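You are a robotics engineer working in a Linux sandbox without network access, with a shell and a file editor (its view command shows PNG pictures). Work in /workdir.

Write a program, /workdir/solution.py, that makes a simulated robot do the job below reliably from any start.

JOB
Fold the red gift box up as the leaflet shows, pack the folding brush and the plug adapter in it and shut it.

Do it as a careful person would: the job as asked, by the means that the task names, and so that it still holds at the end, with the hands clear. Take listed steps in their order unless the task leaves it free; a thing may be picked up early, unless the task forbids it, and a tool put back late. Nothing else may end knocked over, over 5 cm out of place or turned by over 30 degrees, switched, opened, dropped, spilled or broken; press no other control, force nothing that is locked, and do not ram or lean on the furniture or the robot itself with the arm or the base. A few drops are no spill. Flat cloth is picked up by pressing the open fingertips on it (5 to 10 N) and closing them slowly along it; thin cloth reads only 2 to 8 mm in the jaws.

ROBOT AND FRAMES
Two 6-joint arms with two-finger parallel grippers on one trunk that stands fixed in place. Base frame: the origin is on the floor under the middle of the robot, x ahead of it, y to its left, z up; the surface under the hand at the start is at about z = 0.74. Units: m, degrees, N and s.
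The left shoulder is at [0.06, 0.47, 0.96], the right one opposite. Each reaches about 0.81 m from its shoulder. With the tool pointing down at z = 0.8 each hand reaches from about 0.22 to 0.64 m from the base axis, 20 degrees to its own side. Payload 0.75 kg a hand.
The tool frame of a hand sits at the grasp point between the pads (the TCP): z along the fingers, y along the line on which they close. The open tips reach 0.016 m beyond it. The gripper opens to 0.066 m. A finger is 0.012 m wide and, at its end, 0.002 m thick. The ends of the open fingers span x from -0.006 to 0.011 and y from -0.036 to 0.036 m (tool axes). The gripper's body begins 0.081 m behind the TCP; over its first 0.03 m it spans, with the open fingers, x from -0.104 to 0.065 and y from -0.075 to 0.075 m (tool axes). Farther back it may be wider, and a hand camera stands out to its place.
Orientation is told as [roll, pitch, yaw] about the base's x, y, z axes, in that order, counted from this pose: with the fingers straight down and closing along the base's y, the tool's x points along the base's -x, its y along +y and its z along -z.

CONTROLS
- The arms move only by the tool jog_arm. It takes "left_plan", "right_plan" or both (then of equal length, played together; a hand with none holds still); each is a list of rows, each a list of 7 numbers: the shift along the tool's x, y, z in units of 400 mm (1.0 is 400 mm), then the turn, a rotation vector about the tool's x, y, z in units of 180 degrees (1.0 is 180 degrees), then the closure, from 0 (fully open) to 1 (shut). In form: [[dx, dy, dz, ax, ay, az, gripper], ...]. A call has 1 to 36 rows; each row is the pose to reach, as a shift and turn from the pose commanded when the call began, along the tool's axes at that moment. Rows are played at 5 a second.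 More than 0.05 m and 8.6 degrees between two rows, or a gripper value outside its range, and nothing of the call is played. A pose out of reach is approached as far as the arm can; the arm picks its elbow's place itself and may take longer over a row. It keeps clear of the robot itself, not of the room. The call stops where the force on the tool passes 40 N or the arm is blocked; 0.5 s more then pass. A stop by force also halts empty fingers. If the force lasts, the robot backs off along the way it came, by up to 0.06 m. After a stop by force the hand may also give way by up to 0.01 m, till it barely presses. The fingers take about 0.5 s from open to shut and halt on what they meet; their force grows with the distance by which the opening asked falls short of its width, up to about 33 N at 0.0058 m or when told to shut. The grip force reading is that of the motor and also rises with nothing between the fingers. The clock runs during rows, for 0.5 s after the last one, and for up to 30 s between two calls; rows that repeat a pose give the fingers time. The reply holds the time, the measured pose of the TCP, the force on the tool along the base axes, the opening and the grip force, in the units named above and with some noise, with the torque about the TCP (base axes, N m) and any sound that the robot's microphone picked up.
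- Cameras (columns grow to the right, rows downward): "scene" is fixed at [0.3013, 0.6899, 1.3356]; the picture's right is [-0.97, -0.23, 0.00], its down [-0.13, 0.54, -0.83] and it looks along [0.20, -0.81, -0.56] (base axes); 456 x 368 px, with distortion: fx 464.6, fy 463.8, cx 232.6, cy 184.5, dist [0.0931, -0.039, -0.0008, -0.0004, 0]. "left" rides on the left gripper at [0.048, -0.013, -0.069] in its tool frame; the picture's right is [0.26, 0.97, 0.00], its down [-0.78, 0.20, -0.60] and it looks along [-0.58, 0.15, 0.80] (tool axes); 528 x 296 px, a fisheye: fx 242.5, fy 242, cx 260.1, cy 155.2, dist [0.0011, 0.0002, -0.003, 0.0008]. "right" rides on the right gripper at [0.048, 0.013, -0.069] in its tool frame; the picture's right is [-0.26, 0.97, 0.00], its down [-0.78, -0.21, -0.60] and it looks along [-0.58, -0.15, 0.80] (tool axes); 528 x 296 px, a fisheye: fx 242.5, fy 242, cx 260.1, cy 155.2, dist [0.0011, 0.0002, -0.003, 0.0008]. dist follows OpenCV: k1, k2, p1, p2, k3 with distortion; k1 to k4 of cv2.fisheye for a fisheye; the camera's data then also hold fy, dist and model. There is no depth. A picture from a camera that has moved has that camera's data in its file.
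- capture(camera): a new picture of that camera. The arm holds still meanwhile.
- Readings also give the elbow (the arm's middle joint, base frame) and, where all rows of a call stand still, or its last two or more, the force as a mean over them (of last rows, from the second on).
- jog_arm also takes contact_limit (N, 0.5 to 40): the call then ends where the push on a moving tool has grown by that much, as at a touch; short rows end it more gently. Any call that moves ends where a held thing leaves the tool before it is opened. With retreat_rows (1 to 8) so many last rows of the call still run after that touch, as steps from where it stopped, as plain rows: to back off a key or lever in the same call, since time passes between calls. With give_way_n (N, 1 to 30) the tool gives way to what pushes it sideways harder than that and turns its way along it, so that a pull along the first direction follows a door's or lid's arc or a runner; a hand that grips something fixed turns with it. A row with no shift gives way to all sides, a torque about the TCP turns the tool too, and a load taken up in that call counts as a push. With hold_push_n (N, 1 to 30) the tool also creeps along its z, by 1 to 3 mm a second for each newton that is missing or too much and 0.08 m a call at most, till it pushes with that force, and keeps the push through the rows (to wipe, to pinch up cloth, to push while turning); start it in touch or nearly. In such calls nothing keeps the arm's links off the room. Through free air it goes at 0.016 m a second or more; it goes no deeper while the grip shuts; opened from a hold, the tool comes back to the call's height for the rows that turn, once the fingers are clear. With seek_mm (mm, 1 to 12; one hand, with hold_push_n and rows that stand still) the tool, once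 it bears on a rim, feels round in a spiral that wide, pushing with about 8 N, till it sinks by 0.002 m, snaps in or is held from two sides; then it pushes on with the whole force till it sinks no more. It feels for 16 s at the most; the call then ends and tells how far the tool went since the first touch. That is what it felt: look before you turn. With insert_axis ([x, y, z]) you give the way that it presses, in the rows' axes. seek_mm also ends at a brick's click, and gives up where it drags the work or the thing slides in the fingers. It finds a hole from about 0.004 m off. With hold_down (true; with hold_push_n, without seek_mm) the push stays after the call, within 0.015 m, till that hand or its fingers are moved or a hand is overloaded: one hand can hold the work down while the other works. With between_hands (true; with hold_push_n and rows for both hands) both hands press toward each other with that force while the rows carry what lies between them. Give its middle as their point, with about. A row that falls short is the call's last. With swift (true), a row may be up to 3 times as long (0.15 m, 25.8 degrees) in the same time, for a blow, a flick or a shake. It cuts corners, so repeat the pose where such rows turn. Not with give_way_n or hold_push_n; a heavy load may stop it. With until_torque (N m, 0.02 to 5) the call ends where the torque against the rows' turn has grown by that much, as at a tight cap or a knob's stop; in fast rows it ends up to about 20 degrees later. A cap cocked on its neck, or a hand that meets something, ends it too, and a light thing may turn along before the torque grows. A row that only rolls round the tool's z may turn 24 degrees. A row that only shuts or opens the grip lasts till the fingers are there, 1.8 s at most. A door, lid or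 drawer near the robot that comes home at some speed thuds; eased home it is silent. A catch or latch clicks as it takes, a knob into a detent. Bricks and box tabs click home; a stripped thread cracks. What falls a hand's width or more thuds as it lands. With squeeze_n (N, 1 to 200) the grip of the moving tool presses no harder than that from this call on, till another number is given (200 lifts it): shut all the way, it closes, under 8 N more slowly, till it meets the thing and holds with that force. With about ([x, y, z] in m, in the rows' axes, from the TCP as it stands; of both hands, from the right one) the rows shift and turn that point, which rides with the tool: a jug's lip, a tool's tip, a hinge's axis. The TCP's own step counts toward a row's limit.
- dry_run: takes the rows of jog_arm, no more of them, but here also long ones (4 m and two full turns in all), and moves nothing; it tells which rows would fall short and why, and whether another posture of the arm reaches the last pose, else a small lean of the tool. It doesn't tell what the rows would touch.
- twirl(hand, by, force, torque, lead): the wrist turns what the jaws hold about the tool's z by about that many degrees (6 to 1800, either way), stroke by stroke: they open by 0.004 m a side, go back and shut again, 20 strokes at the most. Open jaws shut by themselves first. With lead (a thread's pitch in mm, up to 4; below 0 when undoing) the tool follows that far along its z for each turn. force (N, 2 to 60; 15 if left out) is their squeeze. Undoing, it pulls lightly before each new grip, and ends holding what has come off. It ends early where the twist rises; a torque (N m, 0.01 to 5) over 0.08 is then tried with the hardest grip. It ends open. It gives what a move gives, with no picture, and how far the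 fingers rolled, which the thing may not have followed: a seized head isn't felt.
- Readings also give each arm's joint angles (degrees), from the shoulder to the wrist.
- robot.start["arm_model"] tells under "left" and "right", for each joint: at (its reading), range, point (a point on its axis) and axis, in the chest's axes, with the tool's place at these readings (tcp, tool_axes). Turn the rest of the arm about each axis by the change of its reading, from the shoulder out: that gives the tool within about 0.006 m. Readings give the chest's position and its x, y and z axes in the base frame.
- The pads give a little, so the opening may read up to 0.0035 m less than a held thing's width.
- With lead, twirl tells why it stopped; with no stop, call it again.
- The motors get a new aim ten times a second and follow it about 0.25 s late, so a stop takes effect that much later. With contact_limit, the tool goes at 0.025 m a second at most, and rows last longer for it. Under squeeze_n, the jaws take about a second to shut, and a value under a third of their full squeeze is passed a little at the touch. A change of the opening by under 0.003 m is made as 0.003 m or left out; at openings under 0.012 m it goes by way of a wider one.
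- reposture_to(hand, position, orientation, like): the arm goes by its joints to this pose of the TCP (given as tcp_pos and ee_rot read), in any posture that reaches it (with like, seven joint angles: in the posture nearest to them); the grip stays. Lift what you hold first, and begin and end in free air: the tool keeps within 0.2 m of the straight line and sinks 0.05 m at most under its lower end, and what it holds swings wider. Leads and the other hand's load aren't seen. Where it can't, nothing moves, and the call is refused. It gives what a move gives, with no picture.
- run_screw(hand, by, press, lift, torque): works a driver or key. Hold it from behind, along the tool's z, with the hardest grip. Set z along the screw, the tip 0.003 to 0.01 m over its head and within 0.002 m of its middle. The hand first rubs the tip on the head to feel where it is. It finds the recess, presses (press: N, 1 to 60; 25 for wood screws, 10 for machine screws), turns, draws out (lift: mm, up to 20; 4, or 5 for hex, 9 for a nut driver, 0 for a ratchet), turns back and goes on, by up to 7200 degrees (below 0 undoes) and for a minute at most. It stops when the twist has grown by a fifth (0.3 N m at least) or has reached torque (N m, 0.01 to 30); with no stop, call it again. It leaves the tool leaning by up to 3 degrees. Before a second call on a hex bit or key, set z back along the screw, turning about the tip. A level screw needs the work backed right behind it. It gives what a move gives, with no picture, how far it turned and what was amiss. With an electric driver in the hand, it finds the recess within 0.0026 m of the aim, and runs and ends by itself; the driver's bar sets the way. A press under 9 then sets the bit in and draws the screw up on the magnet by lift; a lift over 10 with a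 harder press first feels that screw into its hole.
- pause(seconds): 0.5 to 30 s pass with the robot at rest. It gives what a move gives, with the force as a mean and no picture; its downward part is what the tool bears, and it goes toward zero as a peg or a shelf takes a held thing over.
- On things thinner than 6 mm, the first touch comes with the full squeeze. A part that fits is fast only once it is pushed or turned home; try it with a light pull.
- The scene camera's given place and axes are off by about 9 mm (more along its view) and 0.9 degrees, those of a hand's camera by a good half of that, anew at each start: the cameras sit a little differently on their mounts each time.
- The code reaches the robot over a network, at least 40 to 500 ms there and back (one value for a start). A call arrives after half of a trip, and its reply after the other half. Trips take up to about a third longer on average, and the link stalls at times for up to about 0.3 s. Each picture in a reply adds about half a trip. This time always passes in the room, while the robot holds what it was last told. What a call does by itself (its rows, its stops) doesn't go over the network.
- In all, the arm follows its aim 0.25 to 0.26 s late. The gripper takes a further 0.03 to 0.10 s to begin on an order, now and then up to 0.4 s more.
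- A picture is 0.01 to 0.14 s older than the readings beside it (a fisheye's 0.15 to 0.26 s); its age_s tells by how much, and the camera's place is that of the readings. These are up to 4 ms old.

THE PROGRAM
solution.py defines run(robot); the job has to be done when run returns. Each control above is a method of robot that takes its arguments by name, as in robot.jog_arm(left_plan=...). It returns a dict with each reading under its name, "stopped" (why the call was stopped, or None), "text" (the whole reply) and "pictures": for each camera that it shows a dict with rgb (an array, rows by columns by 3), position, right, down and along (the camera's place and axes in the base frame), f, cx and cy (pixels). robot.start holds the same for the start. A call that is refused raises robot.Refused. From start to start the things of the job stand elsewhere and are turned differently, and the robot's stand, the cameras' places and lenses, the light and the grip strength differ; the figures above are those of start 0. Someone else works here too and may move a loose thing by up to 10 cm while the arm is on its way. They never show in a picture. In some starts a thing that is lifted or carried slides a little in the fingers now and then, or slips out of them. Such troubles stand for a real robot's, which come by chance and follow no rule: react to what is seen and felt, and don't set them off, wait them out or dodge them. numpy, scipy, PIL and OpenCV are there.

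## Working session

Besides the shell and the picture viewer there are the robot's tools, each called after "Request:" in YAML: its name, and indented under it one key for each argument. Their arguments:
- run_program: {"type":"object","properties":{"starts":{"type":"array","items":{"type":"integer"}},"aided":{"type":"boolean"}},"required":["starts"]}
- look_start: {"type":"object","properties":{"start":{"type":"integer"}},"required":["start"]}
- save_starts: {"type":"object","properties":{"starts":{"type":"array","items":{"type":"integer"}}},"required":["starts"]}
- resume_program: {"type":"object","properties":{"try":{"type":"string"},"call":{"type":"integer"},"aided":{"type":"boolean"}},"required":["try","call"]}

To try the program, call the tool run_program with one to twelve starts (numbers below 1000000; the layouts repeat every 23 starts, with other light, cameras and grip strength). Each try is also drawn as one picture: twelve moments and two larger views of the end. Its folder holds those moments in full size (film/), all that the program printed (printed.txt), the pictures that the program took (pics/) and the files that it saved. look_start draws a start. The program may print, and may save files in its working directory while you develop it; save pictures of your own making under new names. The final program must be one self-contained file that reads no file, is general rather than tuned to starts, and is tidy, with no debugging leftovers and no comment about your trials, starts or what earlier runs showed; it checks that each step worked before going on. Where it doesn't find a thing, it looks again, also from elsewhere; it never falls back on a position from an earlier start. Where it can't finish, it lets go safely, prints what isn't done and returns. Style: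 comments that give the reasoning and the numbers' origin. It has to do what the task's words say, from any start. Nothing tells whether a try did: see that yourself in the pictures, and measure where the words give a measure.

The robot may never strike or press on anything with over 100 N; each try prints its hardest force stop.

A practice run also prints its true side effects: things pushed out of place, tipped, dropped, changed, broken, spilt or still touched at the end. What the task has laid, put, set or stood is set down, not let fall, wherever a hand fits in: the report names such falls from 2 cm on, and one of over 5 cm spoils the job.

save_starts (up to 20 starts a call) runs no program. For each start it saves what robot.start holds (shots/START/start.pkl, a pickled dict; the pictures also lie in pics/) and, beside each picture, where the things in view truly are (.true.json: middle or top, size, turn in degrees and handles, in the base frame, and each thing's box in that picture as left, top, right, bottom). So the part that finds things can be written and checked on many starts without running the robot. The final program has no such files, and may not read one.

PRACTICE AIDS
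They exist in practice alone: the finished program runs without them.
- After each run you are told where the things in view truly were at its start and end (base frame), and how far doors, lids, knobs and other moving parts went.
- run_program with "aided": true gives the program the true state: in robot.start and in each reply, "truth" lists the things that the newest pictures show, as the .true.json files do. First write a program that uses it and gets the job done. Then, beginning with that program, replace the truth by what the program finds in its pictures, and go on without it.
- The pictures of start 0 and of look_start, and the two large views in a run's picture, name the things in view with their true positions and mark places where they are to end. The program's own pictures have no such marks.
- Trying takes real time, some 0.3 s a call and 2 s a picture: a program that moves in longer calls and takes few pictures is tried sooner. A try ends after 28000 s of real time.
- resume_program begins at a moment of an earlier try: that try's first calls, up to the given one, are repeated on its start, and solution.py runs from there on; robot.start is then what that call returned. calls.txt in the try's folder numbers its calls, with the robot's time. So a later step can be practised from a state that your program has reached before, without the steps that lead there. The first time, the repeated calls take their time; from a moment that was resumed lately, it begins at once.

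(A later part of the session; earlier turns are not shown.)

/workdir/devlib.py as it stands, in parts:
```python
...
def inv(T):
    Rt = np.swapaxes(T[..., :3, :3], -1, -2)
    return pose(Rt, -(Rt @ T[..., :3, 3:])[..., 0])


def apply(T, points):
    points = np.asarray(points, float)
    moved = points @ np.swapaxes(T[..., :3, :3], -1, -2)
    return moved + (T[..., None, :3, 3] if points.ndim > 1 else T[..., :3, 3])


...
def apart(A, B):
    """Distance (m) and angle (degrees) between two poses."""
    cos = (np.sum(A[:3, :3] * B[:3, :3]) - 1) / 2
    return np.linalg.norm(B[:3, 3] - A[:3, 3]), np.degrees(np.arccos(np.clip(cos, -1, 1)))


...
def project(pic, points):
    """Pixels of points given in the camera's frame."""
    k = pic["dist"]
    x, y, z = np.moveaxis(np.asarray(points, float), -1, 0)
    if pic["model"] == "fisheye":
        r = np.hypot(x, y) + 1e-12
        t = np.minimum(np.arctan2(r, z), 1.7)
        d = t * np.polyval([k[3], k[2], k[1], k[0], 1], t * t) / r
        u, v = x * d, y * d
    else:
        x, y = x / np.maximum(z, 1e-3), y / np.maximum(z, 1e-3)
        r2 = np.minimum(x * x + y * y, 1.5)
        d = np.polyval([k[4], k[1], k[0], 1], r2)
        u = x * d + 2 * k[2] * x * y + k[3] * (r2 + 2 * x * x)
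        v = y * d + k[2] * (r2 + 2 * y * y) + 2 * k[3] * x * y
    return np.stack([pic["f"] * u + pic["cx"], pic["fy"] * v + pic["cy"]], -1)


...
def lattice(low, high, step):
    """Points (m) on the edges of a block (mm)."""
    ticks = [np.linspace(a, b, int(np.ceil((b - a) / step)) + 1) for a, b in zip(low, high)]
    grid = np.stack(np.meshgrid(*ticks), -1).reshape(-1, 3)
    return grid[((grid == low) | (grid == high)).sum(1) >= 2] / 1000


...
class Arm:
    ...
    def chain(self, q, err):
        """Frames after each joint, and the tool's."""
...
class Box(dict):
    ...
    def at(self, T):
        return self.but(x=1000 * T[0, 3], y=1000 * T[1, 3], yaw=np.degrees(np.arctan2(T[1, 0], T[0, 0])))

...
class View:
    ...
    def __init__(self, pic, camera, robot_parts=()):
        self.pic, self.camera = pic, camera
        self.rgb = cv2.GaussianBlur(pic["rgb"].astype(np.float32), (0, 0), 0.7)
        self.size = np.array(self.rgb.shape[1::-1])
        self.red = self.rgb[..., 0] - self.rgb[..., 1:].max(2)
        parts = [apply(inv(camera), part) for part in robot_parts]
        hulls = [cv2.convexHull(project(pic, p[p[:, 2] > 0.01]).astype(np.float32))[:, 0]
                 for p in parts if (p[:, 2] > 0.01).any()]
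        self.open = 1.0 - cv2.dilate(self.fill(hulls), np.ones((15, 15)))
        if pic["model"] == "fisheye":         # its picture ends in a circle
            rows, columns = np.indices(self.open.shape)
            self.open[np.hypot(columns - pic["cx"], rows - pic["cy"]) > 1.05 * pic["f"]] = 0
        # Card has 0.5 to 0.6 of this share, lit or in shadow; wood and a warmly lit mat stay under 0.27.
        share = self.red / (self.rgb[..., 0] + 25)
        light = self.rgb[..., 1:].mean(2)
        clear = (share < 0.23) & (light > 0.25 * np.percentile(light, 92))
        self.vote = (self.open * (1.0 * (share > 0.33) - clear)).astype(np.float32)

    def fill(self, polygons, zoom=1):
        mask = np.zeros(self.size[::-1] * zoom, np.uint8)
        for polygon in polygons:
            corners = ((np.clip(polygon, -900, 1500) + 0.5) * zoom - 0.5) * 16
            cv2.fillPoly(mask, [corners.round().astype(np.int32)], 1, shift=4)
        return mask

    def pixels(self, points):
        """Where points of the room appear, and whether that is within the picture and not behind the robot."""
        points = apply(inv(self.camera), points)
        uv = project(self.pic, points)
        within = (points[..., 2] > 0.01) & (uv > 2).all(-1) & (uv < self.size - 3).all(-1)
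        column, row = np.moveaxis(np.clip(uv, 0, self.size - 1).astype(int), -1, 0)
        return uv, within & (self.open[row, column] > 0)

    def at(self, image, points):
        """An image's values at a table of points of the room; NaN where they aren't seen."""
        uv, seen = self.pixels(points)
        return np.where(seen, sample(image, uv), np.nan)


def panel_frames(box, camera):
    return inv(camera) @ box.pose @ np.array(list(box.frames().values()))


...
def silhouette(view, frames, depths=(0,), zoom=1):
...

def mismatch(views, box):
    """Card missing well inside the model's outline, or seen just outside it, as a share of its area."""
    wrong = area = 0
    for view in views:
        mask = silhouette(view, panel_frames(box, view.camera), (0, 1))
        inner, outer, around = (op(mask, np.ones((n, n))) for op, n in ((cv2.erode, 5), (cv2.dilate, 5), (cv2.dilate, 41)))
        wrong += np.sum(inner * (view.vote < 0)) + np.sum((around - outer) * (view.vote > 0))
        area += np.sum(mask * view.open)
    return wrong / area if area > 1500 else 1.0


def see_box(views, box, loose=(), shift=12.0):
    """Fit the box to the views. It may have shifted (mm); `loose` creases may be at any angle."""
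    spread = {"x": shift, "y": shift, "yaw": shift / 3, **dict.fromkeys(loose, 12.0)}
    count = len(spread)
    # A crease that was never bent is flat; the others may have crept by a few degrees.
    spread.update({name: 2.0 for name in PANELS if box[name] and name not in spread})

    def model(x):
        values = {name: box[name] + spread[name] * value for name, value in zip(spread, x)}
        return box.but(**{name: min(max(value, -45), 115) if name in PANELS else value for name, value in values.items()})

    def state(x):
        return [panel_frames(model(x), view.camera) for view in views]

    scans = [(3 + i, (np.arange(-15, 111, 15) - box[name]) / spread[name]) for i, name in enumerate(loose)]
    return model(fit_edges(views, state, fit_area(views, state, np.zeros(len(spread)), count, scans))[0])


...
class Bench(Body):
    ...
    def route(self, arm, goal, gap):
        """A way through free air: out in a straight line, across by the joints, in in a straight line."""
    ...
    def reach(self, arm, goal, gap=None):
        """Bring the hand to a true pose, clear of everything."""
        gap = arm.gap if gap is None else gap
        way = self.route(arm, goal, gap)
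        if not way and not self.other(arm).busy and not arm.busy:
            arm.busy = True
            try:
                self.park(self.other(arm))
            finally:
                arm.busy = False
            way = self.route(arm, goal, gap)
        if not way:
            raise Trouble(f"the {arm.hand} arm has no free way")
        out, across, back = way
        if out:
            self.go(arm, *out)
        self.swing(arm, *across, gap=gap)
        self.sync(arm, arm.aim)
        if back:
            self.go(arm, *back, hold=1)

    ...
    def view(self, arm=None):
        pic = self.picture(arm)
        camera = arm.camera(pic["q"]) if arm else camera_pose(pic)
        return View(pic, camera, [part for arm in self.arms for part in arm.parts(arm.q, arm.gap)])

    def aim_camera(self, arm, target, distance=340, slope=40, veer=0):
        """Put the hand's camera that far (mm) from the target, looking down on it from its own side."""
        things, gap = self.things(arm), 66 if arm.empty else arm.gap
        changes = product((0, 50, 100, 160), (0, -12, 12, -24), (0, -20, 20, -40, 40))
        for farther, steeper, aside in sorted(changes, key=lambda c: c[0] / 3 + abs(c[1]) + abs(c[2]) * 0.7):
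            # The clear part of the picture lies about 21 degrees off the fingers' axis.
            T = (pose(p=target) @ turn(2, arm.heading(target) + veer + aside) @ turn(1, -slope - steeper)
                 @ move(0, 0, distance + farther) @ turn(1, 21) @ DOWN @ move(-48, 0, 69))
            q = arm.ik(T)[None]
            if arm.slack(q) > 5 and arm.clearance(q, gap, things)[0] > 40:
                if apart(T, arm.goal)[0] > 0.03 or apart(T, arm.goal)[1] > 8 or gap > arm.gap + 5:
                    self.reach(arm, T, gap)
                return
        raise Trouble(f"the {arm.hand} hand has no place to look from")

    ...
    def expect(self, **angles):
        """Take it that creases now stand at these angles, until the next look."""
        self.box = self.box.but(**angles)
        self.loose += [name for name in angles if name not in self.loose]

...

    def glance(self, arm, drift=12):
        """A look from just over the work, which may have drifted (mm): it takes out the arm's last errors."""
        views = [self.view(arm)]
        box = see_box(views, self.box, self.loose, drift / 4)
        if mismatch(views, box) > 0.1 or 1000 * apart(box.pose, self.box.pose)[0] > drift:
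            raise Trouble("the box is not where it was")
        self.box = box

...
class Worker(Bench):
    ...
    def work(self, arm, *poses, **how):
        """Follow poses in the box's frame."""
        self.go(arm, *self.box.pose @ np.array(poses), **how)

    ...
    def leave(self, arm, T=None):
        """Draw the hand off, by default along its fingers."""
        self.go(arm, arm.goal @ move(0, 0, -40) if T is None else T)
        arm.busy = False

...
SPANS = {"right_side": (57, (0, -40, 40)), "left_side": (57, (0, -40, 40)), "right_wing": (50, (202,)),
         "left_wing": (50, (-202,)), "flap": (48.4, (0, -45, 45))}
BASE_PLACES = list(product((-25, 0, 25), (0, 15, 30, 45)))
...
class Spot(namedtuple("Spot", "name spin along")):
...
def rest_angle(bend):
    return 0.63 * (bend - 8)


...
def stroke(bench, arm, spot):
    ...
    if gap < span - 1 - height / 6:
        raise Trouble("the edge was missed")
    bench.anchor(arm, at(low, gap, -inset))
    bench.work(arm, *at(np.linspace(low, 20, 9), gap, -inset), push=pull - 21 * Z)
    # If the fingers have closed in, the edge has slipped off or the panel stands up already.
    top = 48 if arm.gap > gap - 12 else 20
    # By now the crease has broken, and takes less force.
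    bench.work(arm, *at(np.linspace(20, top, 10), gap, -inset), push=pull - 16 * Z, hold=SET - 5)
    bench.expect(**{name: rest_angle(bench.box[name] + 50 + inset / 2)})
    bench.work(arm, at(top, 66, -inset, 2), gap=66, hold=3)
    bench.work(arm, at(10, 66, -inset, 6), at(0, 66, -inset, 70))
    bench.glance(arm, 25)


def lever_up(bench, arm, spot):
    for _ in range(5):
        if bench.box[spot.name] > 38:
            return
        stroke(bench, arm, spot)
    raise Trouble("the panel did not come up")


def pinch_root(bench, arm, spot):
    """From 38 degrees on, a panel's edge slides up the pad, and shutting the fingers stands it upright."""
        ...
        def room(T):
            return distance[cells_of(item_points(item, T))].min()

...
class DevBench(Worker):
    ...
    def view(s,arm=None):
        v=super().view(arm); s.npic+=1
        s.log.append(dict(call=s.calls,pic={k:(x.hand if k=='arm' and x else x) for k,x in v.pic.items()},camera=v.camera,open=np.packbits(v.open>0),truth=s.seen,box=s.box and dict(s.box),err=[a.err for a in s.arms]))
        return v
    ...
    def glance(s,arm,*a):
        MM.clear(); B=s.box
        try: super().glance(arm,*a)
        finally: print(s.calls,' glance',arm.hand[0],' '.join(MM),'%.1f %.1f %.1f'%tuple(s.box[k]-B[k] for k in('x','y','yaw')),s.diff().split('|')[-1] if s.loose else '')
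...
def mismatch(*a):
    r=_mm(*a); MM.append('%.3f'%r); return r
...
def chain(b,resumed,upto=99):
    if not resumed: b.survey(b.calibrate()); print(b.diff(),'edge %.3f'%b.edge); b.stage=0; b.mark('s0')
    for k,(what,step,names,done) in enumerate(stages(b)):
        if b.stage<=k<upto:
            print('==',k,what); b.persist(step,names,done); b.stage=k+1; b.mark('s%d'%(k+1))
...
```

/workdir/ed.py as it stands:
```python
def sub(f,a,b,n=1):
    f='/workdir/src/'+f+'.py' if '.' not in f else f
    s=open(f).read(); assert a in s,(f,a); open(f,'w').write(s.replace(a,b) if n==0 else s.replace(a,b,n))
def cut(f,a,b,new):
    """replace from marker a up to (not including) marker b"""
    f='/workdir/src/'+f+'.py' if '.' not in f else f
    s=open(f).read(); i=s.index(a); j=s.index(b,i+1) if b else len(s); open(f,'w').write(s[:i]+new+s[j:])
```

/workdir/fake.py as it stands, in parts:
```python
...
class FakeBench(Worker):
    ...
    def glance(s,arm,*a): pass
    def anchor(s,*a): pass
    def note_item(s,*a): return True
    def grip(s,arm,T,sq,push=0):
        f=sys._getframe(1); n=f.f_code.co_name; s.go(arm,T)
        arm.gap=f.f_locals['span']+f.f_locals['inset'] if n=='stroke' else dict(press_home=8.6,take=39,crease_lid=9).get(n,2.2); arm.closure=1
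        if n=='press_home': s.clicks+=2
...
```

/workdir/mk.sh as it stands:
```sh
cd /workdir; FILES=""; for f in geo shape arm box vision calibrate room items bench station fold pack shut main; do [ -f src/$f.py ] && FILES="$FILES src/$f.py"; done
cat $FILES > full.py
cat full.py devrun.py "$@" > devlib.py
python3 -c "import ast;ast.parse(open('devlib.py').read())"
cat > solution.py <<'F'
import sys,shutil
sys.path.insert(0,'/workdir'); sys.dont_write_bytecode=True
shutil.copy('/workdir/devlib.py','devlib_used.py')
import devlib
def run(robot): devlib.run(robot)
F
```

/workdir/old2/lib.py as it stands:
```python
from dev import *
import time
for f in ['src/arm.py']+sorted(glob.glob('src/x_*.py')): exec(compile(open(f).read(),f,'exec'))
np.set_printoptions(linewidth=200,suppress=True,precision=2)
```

```bash
cd /workdir && cat runs/081_start8/dev.txt | sed 's/ [RL]W[=~]7[0-9]//g' | cut -c1-150 | head -120
```

```text
== 7 raise the flap and the back wall
564  glance r 0.001 -0.3 -1.2 -0.1 
565      r off 1,1,1 tips 82.1,-1.6,15.7 102.3,-1.7,15.6 F 0,3,2 gap 20.2 (352 -109 -9.0)
566      r off 1,-1,-2 tips 91.1,-2.8,13.3 93.3,-2.8,13.3 F 3,4,0 gap 2.2 (352 -109 -9.1)
566   grip r off 1,-1,-2 tips 91.1,-2.8,13.3 93.3,-2.8,13.3 F 3,4,0 gap 2.2 (352 -109 -9.1)
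567      r off 1,-0,-1 tips 91.4,-2.2,14.4 93.6,-2.2,14.4 F 5,6,-3 gap 2.2 (310 -109 -19.6)
568      r off -0,0,-0 tips 82.7,-2.0,14.9 102.9,-2.0,14.9 F -2,-3,-1 gap 20.2 (310 -109 -19.7)
569      r off 0,0,-1 tips 83.2,-1.8,72.0 103.4,-1.8,72.0 F -0,0,-3 gap 20.2 (310 -109 -19.7)
569  shifted (311 -111 -19.8) | err 0 -2 -0.1 
569 station L Spot(name='flap', spin=-1, along=45)
572  glance l 0.000 0.3 0.4 0.2 
573      l off -1,1,0 tips -45.0,237.4,3.1 -45.4,302.9,1.6 F -0,0,2 gap 65.5 (310 -109 -19.7)
574      l off -1,1,-2 tips -44.9,237.7,1.2 -45.2,303.2,-0.6 F 1,-1,23 gap 65.5 (310 -109 -19.7)
575      l off -1,1,-1 tips -44.7,237.7,1.6 -44.7,295.2,0.0 F -6,9,22 gap 57.6 (310 -109 -19.5)
576      l off -1,1,-1 tips -45.0,237.5,1.6 -45.1,295.0,0.0 F -5,9,23 gap 57.6 (310 -109 -19.6)
576   grip l off -1,1,-1 tips -45.0,237.5,1.6 -45.1,295.0,0.0 F -5,9,23 gap 57.6 (310 -109 -19.6)
576   anchor -0.9 0.6  err -0 -1 -0.0 LW+6
577      l off 0,-1,-2 tips -44.6,237.6,1.7 -44.8,290.8,19.7 F -7,11,25 gap 56.2 (311 -110 -19.3) flap=25
578      l off 1,-4,-2 tips -44.4,237.3,3.0 -44.8,273.4,40.6 F -7,11,24 gap 52.1 (311 -112 -19.4) flap=57
579      l off -0,-1,-0 tips -44.6,237.0,4.6 -44.5,281.2,53.7 F 5,-6,-4 gap 66.0 (311 -109 -19.2) flap=29
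580      l off -0,0,1 tips -44.2,238.1,73.9 -44.2,304.1,74.2 F 7,-3,-2 gap 66.0 (310 -109 -19.5) flap=29
581  glance l 0.000 -0.9 -0.8 -0.3  err -1 -2 -0.4 LW+6
582      l off 0,0,0 tips -42.8,236.7,54.3 -42.7,296.7,53.0 F 0,-0,3 gap 60.0 (310 -109 -19.5) flap=29
584  glance l 0.000 0.2 -0.5 0.0  err -0 -2 -0.4 LW+6
585      l off -0,-0,-0 tips -43.4,235.8,2.9 -43.0,295.7,1.4 F 1,-1,1 gap 60.0 (310 -109 -19.5) flap=29
586      l off -1,0,-2 tips -43.6,236.4,1.3 -43.2,296.4,-0.1 F 1,1,22 gap 60.0 (310 -109 -19.5) flap=29
587      l off -1,-1,-2 tips -44.5,236.1,1.3 -44.3,286.7,0.1 F -5,8,22 gap 50.6 (310 -109 -19.6) flap=30
588      l off -1,-1,-2 tips -44.8,236.3,1.3 -44.6,286.7,0.1 F -5,8,22 gap 50.4 (310 -109 -19.7) flap=30
588   grip l off -1,-1,-2 tips -44.8,236.3,1.3 -44.6,286.7,0.1 F -5,8,22 gap 50.4 (310 -109 -19.7) flap=30
588   anchor -1.2 -0.5  err -1 -2 -0.2 LW+6
589      l off 0,-2,-2 tips -43.6,236.3,2.0 -43.6,279.9,16.9 F -7,10,24 gap 46.1 (310 -110 -19.5) flap=57
590      l off -4,-13,-16 tips -45.2,240.7,4.5 -45.2,242.4,6.2 F 0,3,8 gap 2.4 (308 -110 -19.2) flap=134
591      l off 0,1,2 tips -42.5,242.2,6.8 -42.1,286.2,55.3 F 5,-5,-3 gap 65.5 (308 -114 -19.2) flap=76
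592      l off 0,0,-0 tips -42.4,242.0,73.0 -41.8,307.5,73.0 F 6,-4,-2 gap 65.5 (308 -114 -19.2) flap=76
593  glance l 0.154 0.0 0.0 0.0  err 0 2 -0.7 flap-27 LW+6
Starting the step over: the box is not where it was.
594      l off 0,1,-1 tips -42.4,242.5,112.1 -41.7,308.0,112.3 F -0,-0,-3 gap 65.5 (308 -114 -19.2) flap=76
601 look 0.001 0.001 (308 -115 -19.3) flap=78 | err 0 -1 -0.1 LW+6
603 station L Spot(name='flap', spin=-1, along=45)
606  glance l 0.000 -0.5 -0.2 -1.1 
607      l off -0,0,1 tips -40.3,241.2,3.5 -39.8,269.8,3.5 F -5,3,3 gap 28.6 (308 -114 -19.1) flap=76
608      l off 0,0,-2 tips -40.0,241.8,1.3 -39.4,270.1,1.3 F -4,1,18 gap 28.3 (308 -114 -19.1) flap=76
609      l off -0,2,-2 tips -40.3,241.9,1.3 -40.0,258.5,1.3 F -4,4,17 gap 16.6 (308 -114 -19.2) flap=76
610      l off -0,0,-2 tips -40.3,241.5,1.4 -40.1,253.0,1.4 F -3,3,17 gap 11.5 (309 -113 -19.1) flap=79
611      l off 0,0,-2 tips -40.1,241.6,1.5 -39.9,251.4,1.5 F -4,2,16 gap 9.8 (309 -113 -19.1) flap=81
612      l off 0,0,-2 tips -40.1,241.5,1.4 -39.9,250.1,1.5 F -4,4,18 gap 8.6 (309 -113 -19.1) flap=82
613      l off 0,-0,-2 tips -40.2,245.6,1.4 -40.1,247.8,1.4 F -3,2,4 gap 2.2 (307 -115 -19.4) flap=90
613   grip l off 0,-0,-2 tips -40.2,245.6,1.4 -40.1,247.8,1.4 F -3,2,4 gap 2.2 (307 -115 -19.4) flap=90
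613   anchor 0.1 -0.4  err 1 -1 -0.9 LW+6 flap-9
617      r off 1,-0,0 tips 31.5,46.4,5.7 22.7,41.5,5.7 F -2,-4,3 gap 10.1 (307 -115 -19.4) flap=90
618      r off 1,0,-1 tips 31.6,46.6,4.6 22.8,41.7,4.6 F -0,-5,9 gap 10.1 (307 -115 -19.4) flap=90
620      l off 3,8,-3 tips -42.3,77.5,180.9 -41.2,82.1,180.9 F -11,13,-3 gap 4.8 (322 -128 -6.5) back=80 lid=8 flap=4 RW=64
622      l off -1,-2,-1 tips -41.0,196.3,123.4 -41.0,197.8,125.3 F -6,6,1 gap 2.4 (309 -112 -19.0) back=41 lid=2 flap=96 RW~64
623      l off -1,-2,0 tips -41.3,191.3,129.9 -41.2,193.6,130.5 F 7,-6,-0 gap 2.4 (309 -112 -19.1) back=44 lid=2 flap=58 RW~64
624      l off 1,0,1 tips -39.9,174.9,125.3 -39.1,213.9,135.6 F 7,-6,-1 gap 40.3 (309 -112 -19.1) back=40 flap=45 RW~64
625      l off -1,0,-2 tips -41.8,159.3,181.0 -40.8,198.3,191.4 F -2,1,-3 gap 40.3 (309 -112 -19.0) back=37 flap=41 RW~64
626      r off 0,1,-1 tips 38.3,31.6,41.6 29.4,26.7,41.6 F 2,5,-4 gap 10.1 (308 -113 -19.1) back=37 flap=41 RW~64
633 look 0.000 0.000 (308 -114 -19.4) back=34 lid=5 flap=42 RW=64 | err 0 -1 -0.3 LW+6 lid+5
MARK s8 633 pics 100 wall 592 cpu 8 sim 1367
== 8 pack the brush and the adapter
   find fold 0.83 [572.1 -25.4]
   find fold 0.88 [571.5 -26.4]
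641      r off 1,0,0 tips 192.4,184.0,7.0 252.4,156.6,7.0 F -8,-12,3 gap 66.0 (308 -113 -19.0) back=37 flap=41 RW=64
642      r off 1,4,1 tips 205.5,181.6,8.1 240.5,165.8,8.1 F 2,2,2 gap 38.4 (308 -113 -19.0) back=37 flap=41 RW=64
643      r off 1,4,1 tips 205.5,181.6,8.1 240.5,165.8,8.1 F 3,5,2 gap 38.4 (308 -113 -19.0) back=37 flap=41 RW=64
643   grip r off 1,4,1 tips 205.5,181.6,8.1 240.5,165.8,8.1 F 3,5,2 gap 38.4 (308 -113 -19.0) back=37 flap=41 RW=64
644      r off 1,4,2 tips 179.5,139.6,8.1 214.6,124.1,8.2 F -1,-2,5 gap 38.4 (308 -113 -19.0) back=37 flap=41 RW=64
645      r off 0,3,1 tips 166.2,144.5,7.2 226.5,117.7,7.1 F 0,1,2 gap 66.0 (308 -113 -19.0) back=37 flap=41 RW=64
646      r off 1,2,1 tips 166.9,143.5,52.9 227.2,116.8,53.1 F 2,3,-4 gap 66.0 (308 -113 -19.0) back=37 flap=41 RW=64
   find fold 0.74 [534.2 -53.8]
650 station R 
   find fold 0.87 [533.4 -56.1]
654      r off -1,0,1 tips 163.6,141.4,13.2 224.4,116.6,6.6 F 0,2,2 gap 66.0 (308 -113 -19.0) back=37 flap=41 RW=64
655      r off -2,-1,-1 tips 175.4,134.8,9.4 211.0,120.3,5.5 F -3,-4,3 gap 38.6 (308 -113 -19.0) back=37 flap=41 RW=64
656      r off -1,-1,-1 tips 175.4,134.6,9.4 211.0,120.2,5.5 F -5,-7,3 gap 38.6 (308 -113 -19.0) back=37 flap=41 RW=64
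656   grip r off -1,-1,-1 tips 175.4,134.6,9.4 211.0,120.2,5.5 F -5,-7,3 gap 38.6 (308 -113 -19.0) back=37 flap=41 RW=64
657      r off -1,-1,-1 tips 176.2,135.1,29.2 211.7,120.6,25.2 F -1,-1,-4 gap 38.6 (308 -113 -19.0) back=37 flap=41 RW=64
658      r off 0,1,-1 tips 176.3,111.8,116.0 211.8,97.2,112.2 F 7,11,-1 gap 38.6 (308 -113 -19.1) back=37 flap=41 RW=64
    659 NOTE heard: thud
659      r off -0,1,-0 tips 1.1,50.2,93.4 2.2,12.0,89.5 F 1,7,-2 gap 38.4 (308 -113 -19.1) back=37 flap=41 RW=64
661      r off 1,-1,-0 tips 2.3,56.0,12.9 3.3,17.8,9.1 F -1,-6,3 gap 38.4 (308 -113 -19.1) back=37 flap=41 RW=64
662      r off 0,0,-0 tips 1.7,61.1,13.5 2.8,14.1,8.6 F -1,-5,2 gap 47.3 (308 -113 -19.1) back=37 flap=41 RW=64
663      r off 1,1,-1 tips 2.2,61.6,92.6 3.1,14.5,88.0 F -0,0,-3 gap 47.3 (308 -113 -19.1) back=37 flap=41 RW=64
   find fold 0.08 [454.  -86.6]
   find fold 0.18 [464.4 -80.5]
   find fold 0.59 [494.3 -70. ]
697 look 0.000 0.000 (308 -114 -19.3) back=34 lid=4 flap=41 RW=64 | err 0 -1 -0.2 LW+6 lid+4
   find fold 0.72 [494.  -70.3]
703  glance r 0.007 0.3 1.0 0.1 
704      r off 0,0,2 tips 82.1,0.6,16.5 101.8,0.6,16.5 F 2,0,2 gap 19.7 (308 -113 -19.1) back=37 flap=41 RW=64
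705      r off -1,-1,-1 tips 91.6,-1.4,13.7 93.5,-1.4,13.7 F -1,-3,2 gap 1.9 (307 -112 -19.1) back=37 flap=41 RW=64
705   grip r off -1,-1,-1 tips 91.6,-1.4,13.7 93.5,-1.4,13.7 F -1,-3,2 gap 1.9 (307 -112 -19.1) back=37 flap=41 RW=64
706      r off -0,-1,0 tips 91.6,-1.1,15.1 93.8,-1.2,15.0 F -3,-7,2 gap 2.2 (308 -91 -19.5) back=37 flap=41 RW=64
707      r off -0,-0,-0 tips 82.8,-1.9,14.5 102.0,-2.0,14.5 F 3,7,-3 gap 19.2 (309 -90 -19.4) back=36 flap=41 RW=64
708      r off 1,0,-0 tips 83.4,-1.3,72.5 102.6,-1.4,72.5 F 0,-1,-4 gap 19.2 (309 -90 -19.4) back=36 flap=41 RW=64
708  shifted (309 -92 -19.8) back=34 lid=4 flap=41 RW=64 | err 1 -1 -0.4 lid+4
708 station R 
   find fold 0.83 [544.6 -44.8]
Starting the step over: the folding brush is not where it was.
713      r off 0,0,-1 tips 145.3,98.0,93.8 197.7,58.6,86.7 F 1,0,-2 gap 66.0 (309 -90 -19.5) back=36 flap=41 RW=64
718 look 0.001 0.001 (309 -91 -19.7) back=33 lid=5 flap=41 RW=63 | err 0 -0 -0.3 LW+6 lid+4
   find fold 0.77 [547.4 -43.2]
721 station R 
   find fold 0.88 [546.6 -43.8]
725      r off -1,0,0 tips 181.3,142.6,12.2 235.9,106.2,5.3 F -0,-0,3 gap 66.0 (309 -90 -19.4) back=36 flap=41 RW=64
726      r off -1,-2,-4 tips 192.3,132.6,6.2 224.2,111.2,2.4 F -4,-5,2 gap 38.6 (309 -90 -19.4) back=36 flap=41 RW=64
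727      r off -1,-2,-4 tips 192.3,132.5,5.9 224.2,111.1,2.1 F -1,-1,1 gap 38.6 (309 -90 -19.4) back=36 flap=41 RW=64
727   grip r off -1,-2,-4 tips 192.3,132.5,5.9 224.2,111.1,2.1 F -1,-1,1 gap 38.6 (309 -90 -19.4) back=36 flap=41 RW=64
728      r off 1,1,1 tips 194.3,135.9,31.4 226.2,114.4,27.5 F 1,2,-3 gap 38.6 (309 -90 -19.4) back=36 flap=41 RW=64
729      r off -1,1,-1 tips 187.4,111.9,116.0 219.2,90.4,112.1 F 7,12,-1 gap 38.6 (309 -90 -19.5) back=36 flap=41 RW=64
    730 NOTE heard: thud
730      r off -0,0,-0 tips 0.8,49.5,93.4 1.7,11.1,89.5 F 0,7,-2 gap 38.6 (309 -90 -19.5) back=36 flap=41 RW=64
732      r off 0,-1,0 tips 1.7,56.2,13.7 2.5,17.8,9.7 F -0,-6,3 gap 38.6 (309 -90 -19.5) back=36 flap=41 RW=64
733      r off 0,0,0 tips 1.5,61.3,14.0 2.9,14.7,9.2 F -0,-6,2 gap 46.8 (309 -90 -19.5) back=36 flap=41 RW=64
734      r off 1,-0,-1 tips 1.9,60.7,93.1 2.9,14.2,88.4 F 0,-1,-4 gap 46.8 (309 -90 -19.5) back=36 flap=41 RW=64
   find fold 0.00 [0. 0.]
   find fold 0.14 [477.6 -80.5]
   find fold 0.63 [534.4 -61.1]
769 look 0.000 0.000 (309 -91 -19.5) back=34 lid=4 flap=41 RW=63 | err 0 -1 -0.0 LW+6 lid+4
   find fold 0.74 [536.1 -60.3]
```

```bash
cd /workdir && python3 - <<'E'
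from ed import *
sub('bench','''        """Bring the hand to a true pose, clear of everything."""
        gap = arm.gap if gap is None else gap
        way = self.route(arm, goal, gap)
''','''        """Bring the hand to a true pose, clear of everything; without a gap, its grip stays."""
        width = arm.gap if gap is None else gap
        way = self.route(arm, goal, width)
''')
sub('bench','''                arm.busy = False
            way = self.route(arm, goal, gap)''','''                arm.busy = False
            way = self.route(arm, goal, width)''')
sub('bench','''                    self.reach(arm, T, gap)
                return''','''                    self.reach(arm, T, None if arm.load else gap)
                return''')
sub('fold','''    bench.expect(**{name: rest_angle(bench.box[name] + 50 + inset / 2)})
''','''    if arm.gap > 1:
        beyond = np.degrees(np.arccos(np.clip((arm.gap - 0.6 * inset + 1) / SPANS[name][0], 0, 1)))
        bench.expect(**{name: max(rest_angle(top + beyond - 4), bench.box[name])})
''')
sub('fold','''    bench.work(arm, at(10, 66, -inset, 6), at(0, 66, -inset, 70))
    bench.glance(arm, 25)
''','''    bench.work(arm, at(10, 66, -inset, 6))
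    bench.leave(arm, bench.box.pose @ at(0, 66, -inset, 65))
''')
sub('fold','''    lever_up(bench, arm, spot)
    pinch_root(bench, arm, spot)
    bench.expect(**{spot.name: 69})''','''    lever_up(bench, arm, spot)
    if bench.box[spot.name] > 68:         # the last stroke has taken it all the way
        return
    pinch_root(bench, arm, spot)
    bench.expect(**{spot.name: 72})''')
sub('fold','(0, -45, 45)','(0, -15, 15)')
sub('bench','''    def glance(self, arm, drift=12):
        """A look from just over the work, which may have drifted (mm): it takes out the arm's last errors."""
        views = [self.view(arm)]
        box = see_box(views, self.box, self.loose, drift / 4)
        if mismatch(views, box) > 0.1 or 1000 * apart(box.pose, self.box.pose)[0] > drift:''','''    def glance(self, arm):
        """A last look from just over the work: it takes out what is left of this arm's errors."""
        views = [self.view(arm)]
        box = see_box(views, self.box, self.loose, shift=3.5)
        if mismatch(views, box) > 0.1 or apart(box.pose, self.box.pose)[0] > 0.014:''')
E
cat > exp.py <<'E'
def body(b,resumed):
    b.verbose=True; chain(b,resumed,12)
E
cp runs/081_start8/ck_s8_633.pkl resume.pkl; sh mk.sh exp.py; (python3 draw.py 4 5 6 > d.txt 2>&1 &)
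```

```text
(no output)
```

Request:
resume_program:
  try: "081_start8"
  call: 633
  aided: true

```text
start 8: the program ran to its end; ended at 1447 s after 49 calls; force stops 0; side effects: none; picture: runs/082_start8/film.png
truly, at the start (base frame, m): red gift box middle [0.355, -0.144, 0.741], turned 2.0 degrees; folding brush middle [0.575, -0.019, 0.75], turned 47.0 degrees; red gift box inside top [0.355, -0.142, 0.743], turned 2.0 degrees; plug adapter middle [0.59, -0.214, 0.751], turned -128.0 degrees; red gift box lid middle [0.348, 0.041, 0.741], turned to -0.0 degrees (shut 90.0, open 0.0); red gift box back wall middle [0.352, -0.049, 0.741], turned to -0.0 degrees (shut 90.0, open 0.0); red gift box lid flap middle [0.344, 0.126, 0.741], turned to -0.0 degrees (shut 90.0, open 0.0); red gift box right lid wing middle [0.456, 0.049, 0.741], turned to 0.0 degrees (shut 90.0, open 0.0); red gift box left lid wing middle [0.24, 0.04, 0.741], turned to 0.0 degrees (shut 90.0, open 0.0); red gift box right back ear middle [0.472, -0.047, 0.741], turned to 0.0 degrees (shut 90.0, open 0.0); red gift box left back ear middle [0.232, -0.056, 0.741], turned to 0.0 degrees (shut 90.0, open 0.0); short finger middle [0.465, 0.195, 0.76], turned -90.0 degrees; red gift box inner wall middle [0.362, -0.302, 0.741], turned to -0.0 degrees (shut 90.0, open 0.0); red gift box wall top middle [0.361, -0.271, 0.741], turned to -0.0 degrees (shut 90.0, open 0.0); red gift box front wall middle [0.359, -0.239, 0.741], turned to -0.0 degrees (shut 90.0, open 0.0); red gift box right side middle [0.475, -0.139, 0.741], turned to -0.0 degrees (shut 90.0, open 0.0)
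truly, at the end (base frame, m): red gift box middle [0.308, -0.113, 0.741], turned -19.0 degrees; folding brush middle [0.326, -0.078, 0.753], turned -20.0 degrees; red gift box inside top [0.309, -0.111, 0.743], turned -19.0 degrees; plug adapter middle [0.59, -0.214, 0.751], turned -128.0 degrees; red gift box left lid wing middle [0.27, 0.061, 0.831], turned to 73.0 degrees (shut 90.0, open 0.0); red gift box lid flap middle [0.379, 0.091, 0.873], turned to 41.0 degrees (shut 90.0, open 0.0); red gift box wall top middle [0.287, -0.173, 0.799], turned to 80.8 degrees (shut 90.0, open 0.0); red gift box lid middle [0.361, 0.04, 0.813], turned to 0.2 degrees (shut 90.0, open 0.0); red gift box left back ear middle [0.271, -0.032, 0.77], turned to 87.0 degrees (shut 90.0, open 0.0); red gift box left side middle [0.222, -0.083, 0.77], turned to 90.0 degrees (shut 90.0, open 0.0); red gift box inner wall middle [0.289, -0.169, 0.771], turned to 98.3 degrees (shut 90.0, open 0.0); red gift box front wall middle [0.286, -0.176, 0.77], turned to 89.6 degrees (shut 90.0, open 0.0); red gift box back wall middle [0.337, -0.028, 0.759], turned to 36.7 degrees (shut 90.0, open 0.0); red gift box right side middle [0.395, -0.143, 0.77], turned to 89.5 degrees (shut 90.0, open 0.0); red gift box right back ear middle [0.388, -0.072, 0.77], turned to 86.5 degrees (shut 90.0, open 0.0); red gift box right lid wing middle [0.449, 0.0, 0.83], turned to 63.6 degrees (shut 90.0, open 0.0)
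truly, parts that move: red gift box lid turns from 90 (shut) to 0 (open) degrees: -0 at the start, -1.1 to 8.4 on the way, 0.2 at the end; red gift box back wall turns from 90 (shut) to 0 (open) degrees: -0 at the start, -0.3 to 80 on the way, 36.7 at the end; red gift box lid flap turns from 90 (shut) to 0 (open) degrees: -0 at the start, -0 to 134.4 on the way, 41 at the end; red gift box right lid wing turns from 90 (shut) to 0 (open) degrees: 0 at the start, 0 to 72.2 on the way, 63.6 at the end; red gift box left lid wing turns from 90 (shut) to 0 (open) degrees: 0 at the start, 0 to 73.2 on the way, 73 at the end; red gift box right back ear turns from 90 (shut) to 0 (open) degrees: 0 at the start, 0 to 89 on the way, 86.5 at the end; red gift box left back ear turns from 90 (shut) to 0 (open) degrees: 0 at the start, 0 to 89 on the way, 87 at the end; red gift box inner wall turns from 90 (shut) to 0 (open) degrees: -0 at the start, -0 to 98.4 on the way, 98.3 at the end
```

```bash
cd /workdir && cat runs/082_start8/dev.txt | sed 's/ [RL]W[=~][67][0-9]//g; s/ back=3[67] flap=41//' | cut -c1-150 | head -70; cat d.txt
```

```text
== 8 pack the brush and the adapter
   find fold 0.83 [572.1 -25.4]
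   find fold 0.87 [571.8 -26.6]
641      r off -0,2,2 tips 191.7,185.0,8.3 251.9,157.9,8.3 F -5,-9,3 gap 66.0 (308 -113 -19.0)
642      r off 1,3,1 tips 205.3,181.2,7.3 239.8,165.7,7.2 F -1,-1,2 gap 37.9 (308 -113 -19.0)
643      r off 1,3,1 tips 205.4,181.3,7.3 239.9,165.7,7.2 F 3,5,2 gap 37.9 (308 -113 -19.0)
643   grip r off 1,3,1 tips 205.4,181.3,7.3 239.9,165.7,7.2 F 3,5,2 gap 37.9 (308 -113 -19.0)
644      r off 1,3,0 tips 179.5,138.6,6.9 214.2,123.3,7.0 F 1,3,3 gap 37.9 (308 -113 -19.0)
645      r off 0,2,-0 tips 166.2,143.6,6.3 226.5,116.8,6.2 F 0,1,1 gap 66.0 (308 -113 -19.0)
646      r off 1,1,1 tips 166.4,142.2,52.3 226.7,115.4,52.4 F 1,2,-3 gap 66.0 (308 -113 -19.0)
   find fold 0.75 [536.5 -52.3]
650 station R 
   find fold 0.87 [534.4 -54.5]
654      r off -2,-0,-0 tips 162.5,141.6,11.4 223.9,118.3,4.6 F -1,-1,3 gap 66.0 (308 -113 -19.0)
655      r off -2,-1,-4 tips 174.7,136.3,6.9 210.9,122.6,2.9 F -1,-1,2 gap 38.9 (308 -113 -19.0)
656      r off -2,-1,-4 tips 174.8,136.2,6.9 210.7,122.6,2.8 F -2,-3,2 gap 38.6 (308 -113 -19.0)
656   grip r off -2,-1,-4 tips 174.8,136.2,6.9 210.7,122.6,2.8 F -2,-3,2 gap 38.6 (308 -113 -19.0)
657      r off -0,-1,1 tips 177.1,136.7,31.7 213.0,123.1,27.9 F -1,-1,-3 gap 38.6 (308 -113 -19.0)
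658      r off -1,1,-1 tips 176.5,113.1,115.7 212.4,99.4,111.8 F 6,11,-2 gap 38.6 (308 -113 -19.0)
659      r off 1,-0,-1 tips 1.9,49.1,92.6 2.9,10.7,88.7 F 2,7,-1 gap 38.6 (308 -113 -19.1)
661      r off 1,-1,-1 tips 2.3,55.5,12.6 3.1,17.1,8.8 F -1,-6,2 gap 38.6 (308 -113 -19.1)
662      r off 1,-0,-0 tips 2.3,60.5,13.3 3.2,14.0,8.7 F -0,-6,2 gap 46.8 (308 -113 -19.1)
663      r off 1,-0,-1 tips 2.0,60.7,92.4 2.7,14.2,87.7 F -0,-0,-4 gap 46.8 (308 -113 -19.1)
   find fold 0.58 [325.3 -79.4]
682 look 0.061 0.061 0.061 0.061 0.064 0.064 0.095 0.064 0.063 0.063 0.063 0.063 (308 -114 -19.4) back=34 lid=5 flap=42 | err 0 -1 -0.3 LW+6 lid+5
Traceback (most recent call last):
  File "/workdir/devlib.py", line 2301, in run
    try: body(b,robot.start['time_s']>0.5)
         ~~~~^^^^^^^^^^^^^^^^^^^^^^^^^^^^^
  File "/workdir/devlib.py", line 2305, in body
    b.verbose=True; chain(b,resumed,12)
                    ~~~~~^^^^^^^^^^^^^^
  File "/workdir/devlib.py", line 2296, in chain
    print('==',k,what); b.persist(step,names,done); b.stage=k+1; b.mark('s%d'%(k+1))
                        ~~~~~~~~~^^^^^^^^^^^^^^^^^
  File "/workdir/devlib.py", line 1512, in persist
    self.look()
    ~~~~~~~~~^^
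  File "/workdir/devlib.py", line 2272, in look
    try: super().look()
         ~~~~~~~~~~~~^^
  File "/workdir/devlib.py", line 1148, in look
    raise Trouble("the box does not look as it should")
devlib.Trouble: the box does not look as it should
4 raise the sides the panel did not come up
5 raise the sides the panel did not come up
6 raise the sides the panel did not come up
```

View /workdir/v/a.png

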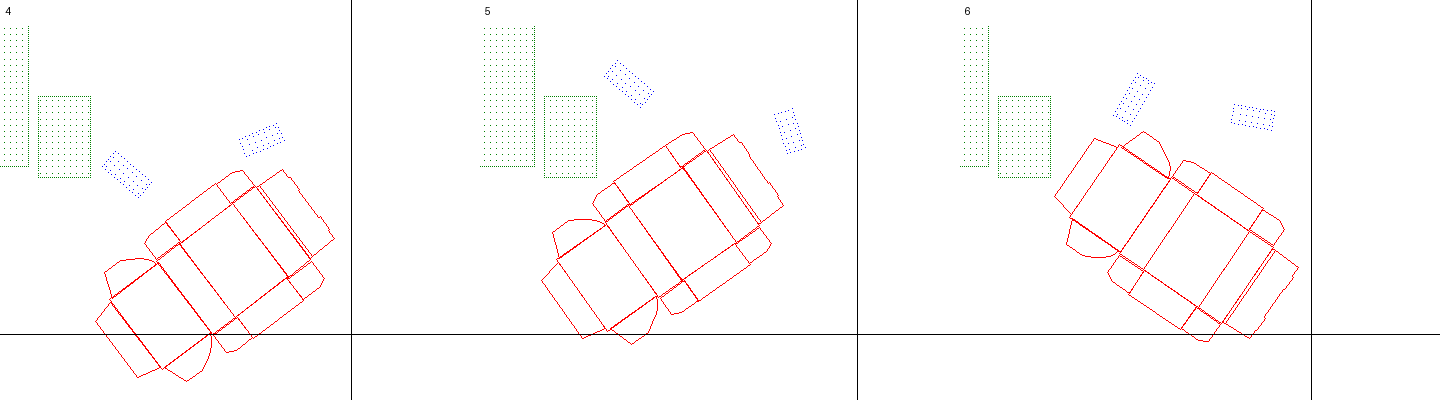

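```bash
cd /workdir && python3 - <<'E'
from ed import *
cut('vision','def mismatch','def see_box','''def mismatch(views, box):
    """Card missing well inside the model's outline, or seen just outside it, as a share of its area."""
    wrong = area = 0
    for view in views:
        mask = silhouette(view, panel_frames(box, view.camera), (0, 1))
        inner, outer, around = (op(mask, np.ones((n, n))) for op, n in ((cv2.erode, 5), (cv2.dilate, 5), (cv2.dilate, 41)))
        if box["back"]:           # from then on the items may hide the floor
            inner &= 1 - view.hull([apply(box.pose, lattice((-86, -56, 3), (86, 64, 28), 20))])
        wrong += np.sum(inner * (view.vote < 0)) + np.sum((around - outer) * (view.vote > 0))
        area += np.sum(mask * view.open)
    return wrong / area if area > 1500 else 1.0


''')
cut('vision','        parts = [apply(inv(camera)','        if pic["model"]','''        self.open = 1.0 - cv2.dilate(self.hull(robot_parts), np.ones((15, 15)))
''')
sub('vision','''    def pixels(self''','''    def hull(self, bodies):
        """The pixels that convex bodies cover, each given by points of the room."""
        bodies = [apply(inv(self.camera), points) for points in bodies]
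        return self.fill([cv2.convexHull(project(self.pic, p[p[:, 2] > 0.01]).astype(np.float32))[:, 0]
                          for p in bodies if (p[:, 2] > 0.01).any()])

    def pixels(self''')
sub('fake.py','    def anchor(s,*a): pass','''    def anchor(s,*a): pass
    def expect(s,**k):
        f=sys._getframe(1)
        if f.f_code.co_name=='stroke' and 'top' in f.f_locals: k={n:s.box[n]+25 for n in k}
        super().expect(**k)''')
E
sh mk.sh exp.py; (python3 draw.py 4 5 6 > d.txt 2>&1 &)
```

```text
(no output)
```

Request:
resume_program:
  try: "081_start8"
  call: 633
  aided: true

```text
start 8: the program ran to its end; ended at 1767 s after 207 calls; force stops 0; side effects: none; picture: runs/083_start8/film.png
truly, at the start (base frame, m): red gift box middle [0.355, -0.144, 0.741], turned 2.0 degrees; folding brush middle [0.575, -0.019, 0.75], turned 47.0 degrees; red gift box inside top [0.355, -0.142, 0.743], turned 2.0 degrees; plug adapter middle [0.59, -0.214, 0.751], turned -128.0 degrees; red gift box lid middle [0.348, 0.041, 0.741], turned to -0.0 degrees (shut 90.0, open 0.0); red gift box back wall middle [0.352, -0.049, 0.741], turned to -0.0 degrees (shut 90.0, open 0.0); red gift box lid flap middle [0.344, 0.126, 0.741], turned to -0.0 degrees (shut 90.0, open 0.0); red gift box right lid wing middle [0.456, 0.049, 0.741], turned to 0.0 degrees (shut 90.0, open 0.0); red gift box left lid wing middle [0.24, 0.04, 0.741], turned to 0.0 degrees (shut 90.0, open 0.0); red gift box right back ear middle [0.472, -0.047, 0.741], turned to 0.0 degrees (shut 90.0, open 0.0); red gift box left back ear middle [0.232, -0.056, 0.741], turned to 0.0 degrees (shut 90.0, open 0.0); short finger middle [0.465, 0.195, 0.76], turned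 -90.0 degrees; red gift box inner wall middle [0.362, -0.302, 0.741], turned to -0.0 degrees (shut 90.0, open 0.0); red gift box wall top middle [0.361, -0.271, 0.741], turned to -0.0 degrees (shut 90.0, open 0.0); red gift box front wall middle [0.359, -0.239, 0.741], turned to -0.0 degrees (shut 90.0, open 0.0); red gift box right side middle [0.475, -0.139, 0.741], turned to -0.0 degrees (shut 90.0, open 0.0)
truly, at the end (base frame, m): red gift box middle [0.481, 0.083, 0.741], turned 88.0 degrees; folding brush middle [0.442, 0.088, 0.753], turned 88.0 degrees; red gift box inside top [0.479, 0.083, 0.743], turned 88.0 degrees; plug adapter middle [0.498, 0.062, 0.754], turned -1.0 degrees; red gift box lid flap middle [0.245, 0.09, 0.832], turned to 42.6 degrees (shut 90.0, open 0.0); red gift box left lid wing middle [0.309, -0.008, 0.795], turned to 63.8 degrees (shut 90.0, open 0.0); red gift box right lid wing middle [0.315, 0.182, 0.796], turned to 71.9 degrees (shut 90.0, open 0.0); red gift box lid middle [0.305, 0.088, 0.777], turned to 27.1 degrees (shut 90.0, open 0.0); red gift box left back ear middle [0.414, 0.023, 0.77], turned to 86.7 degrees (shut 90.0, open 0.0); red gift box right back ear middle [0.418, 0.148, 0.77], turned to 86.3 degrees (shut 90.0, open 0.0); red gift box back wall middle [0.386, 0.086, 0.743], turned to 3.9 degrees (shut 90.0, open 0.0); red gift box left side middle [0.478, -0.009, 0.77], turned to 89.7 degrees (shut 90.0, open 0.0); short finger middle [0.465, 0.195, 0.76], turned -90.0 degrees; red gift box right side middle [0.484, 0.175, 0.77], turned to 89.2 degrees (shut 90.0, open 0.0); long finger middle [0.465, 0.245, 0.766], turned -90.0 degrees; red gift box wall top middle [0.544, 0.081, 0.799], turned to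 81.5 degrees (shut 90.0, open 0.0)
truly, parts that move: red gift box lid turns from 90 (shut) to 0 (open) degrees: -0 at the start, -0 to 71.6 on the way, 27.1 at the end; red gift box back wall turns from 90 (shut) to 0 (open) degrees: -0 at the start, -0 to 90.4 on the way, 3.9 at the end; red gift box lid flap turns from 90 (shut) to 0 (open) degrees: -0 at the start, -0 to 104.2 on the way, 42.6 at the end; red gift box right lid wing turns from 90 (shut) to 0 (open) degrees: 0 at the start, 0 to 93.4 on the way, 71.9 at the end; red gift box left lid wing turns from 90 (shut) to 0 (open) degrees: 0 at the start, 0 to 99.2 on the way, 63.8 at the end; red gift box right back ear turns from 90 (shut) to 0 (open) degrees: 0 at the start, 0 to 90 on the way, 86.3 at the end; red gift box left back ear turns from 90 (shut) to 0 (open) degrees: 0 at the start, 0 to 90 on the way, 86.7 at the end; red gift box inner wall turns from 90 (shut) to 0 (open) degrees: -0 at the start, -0 to 98.9 on the way, 97.7 at the end
```

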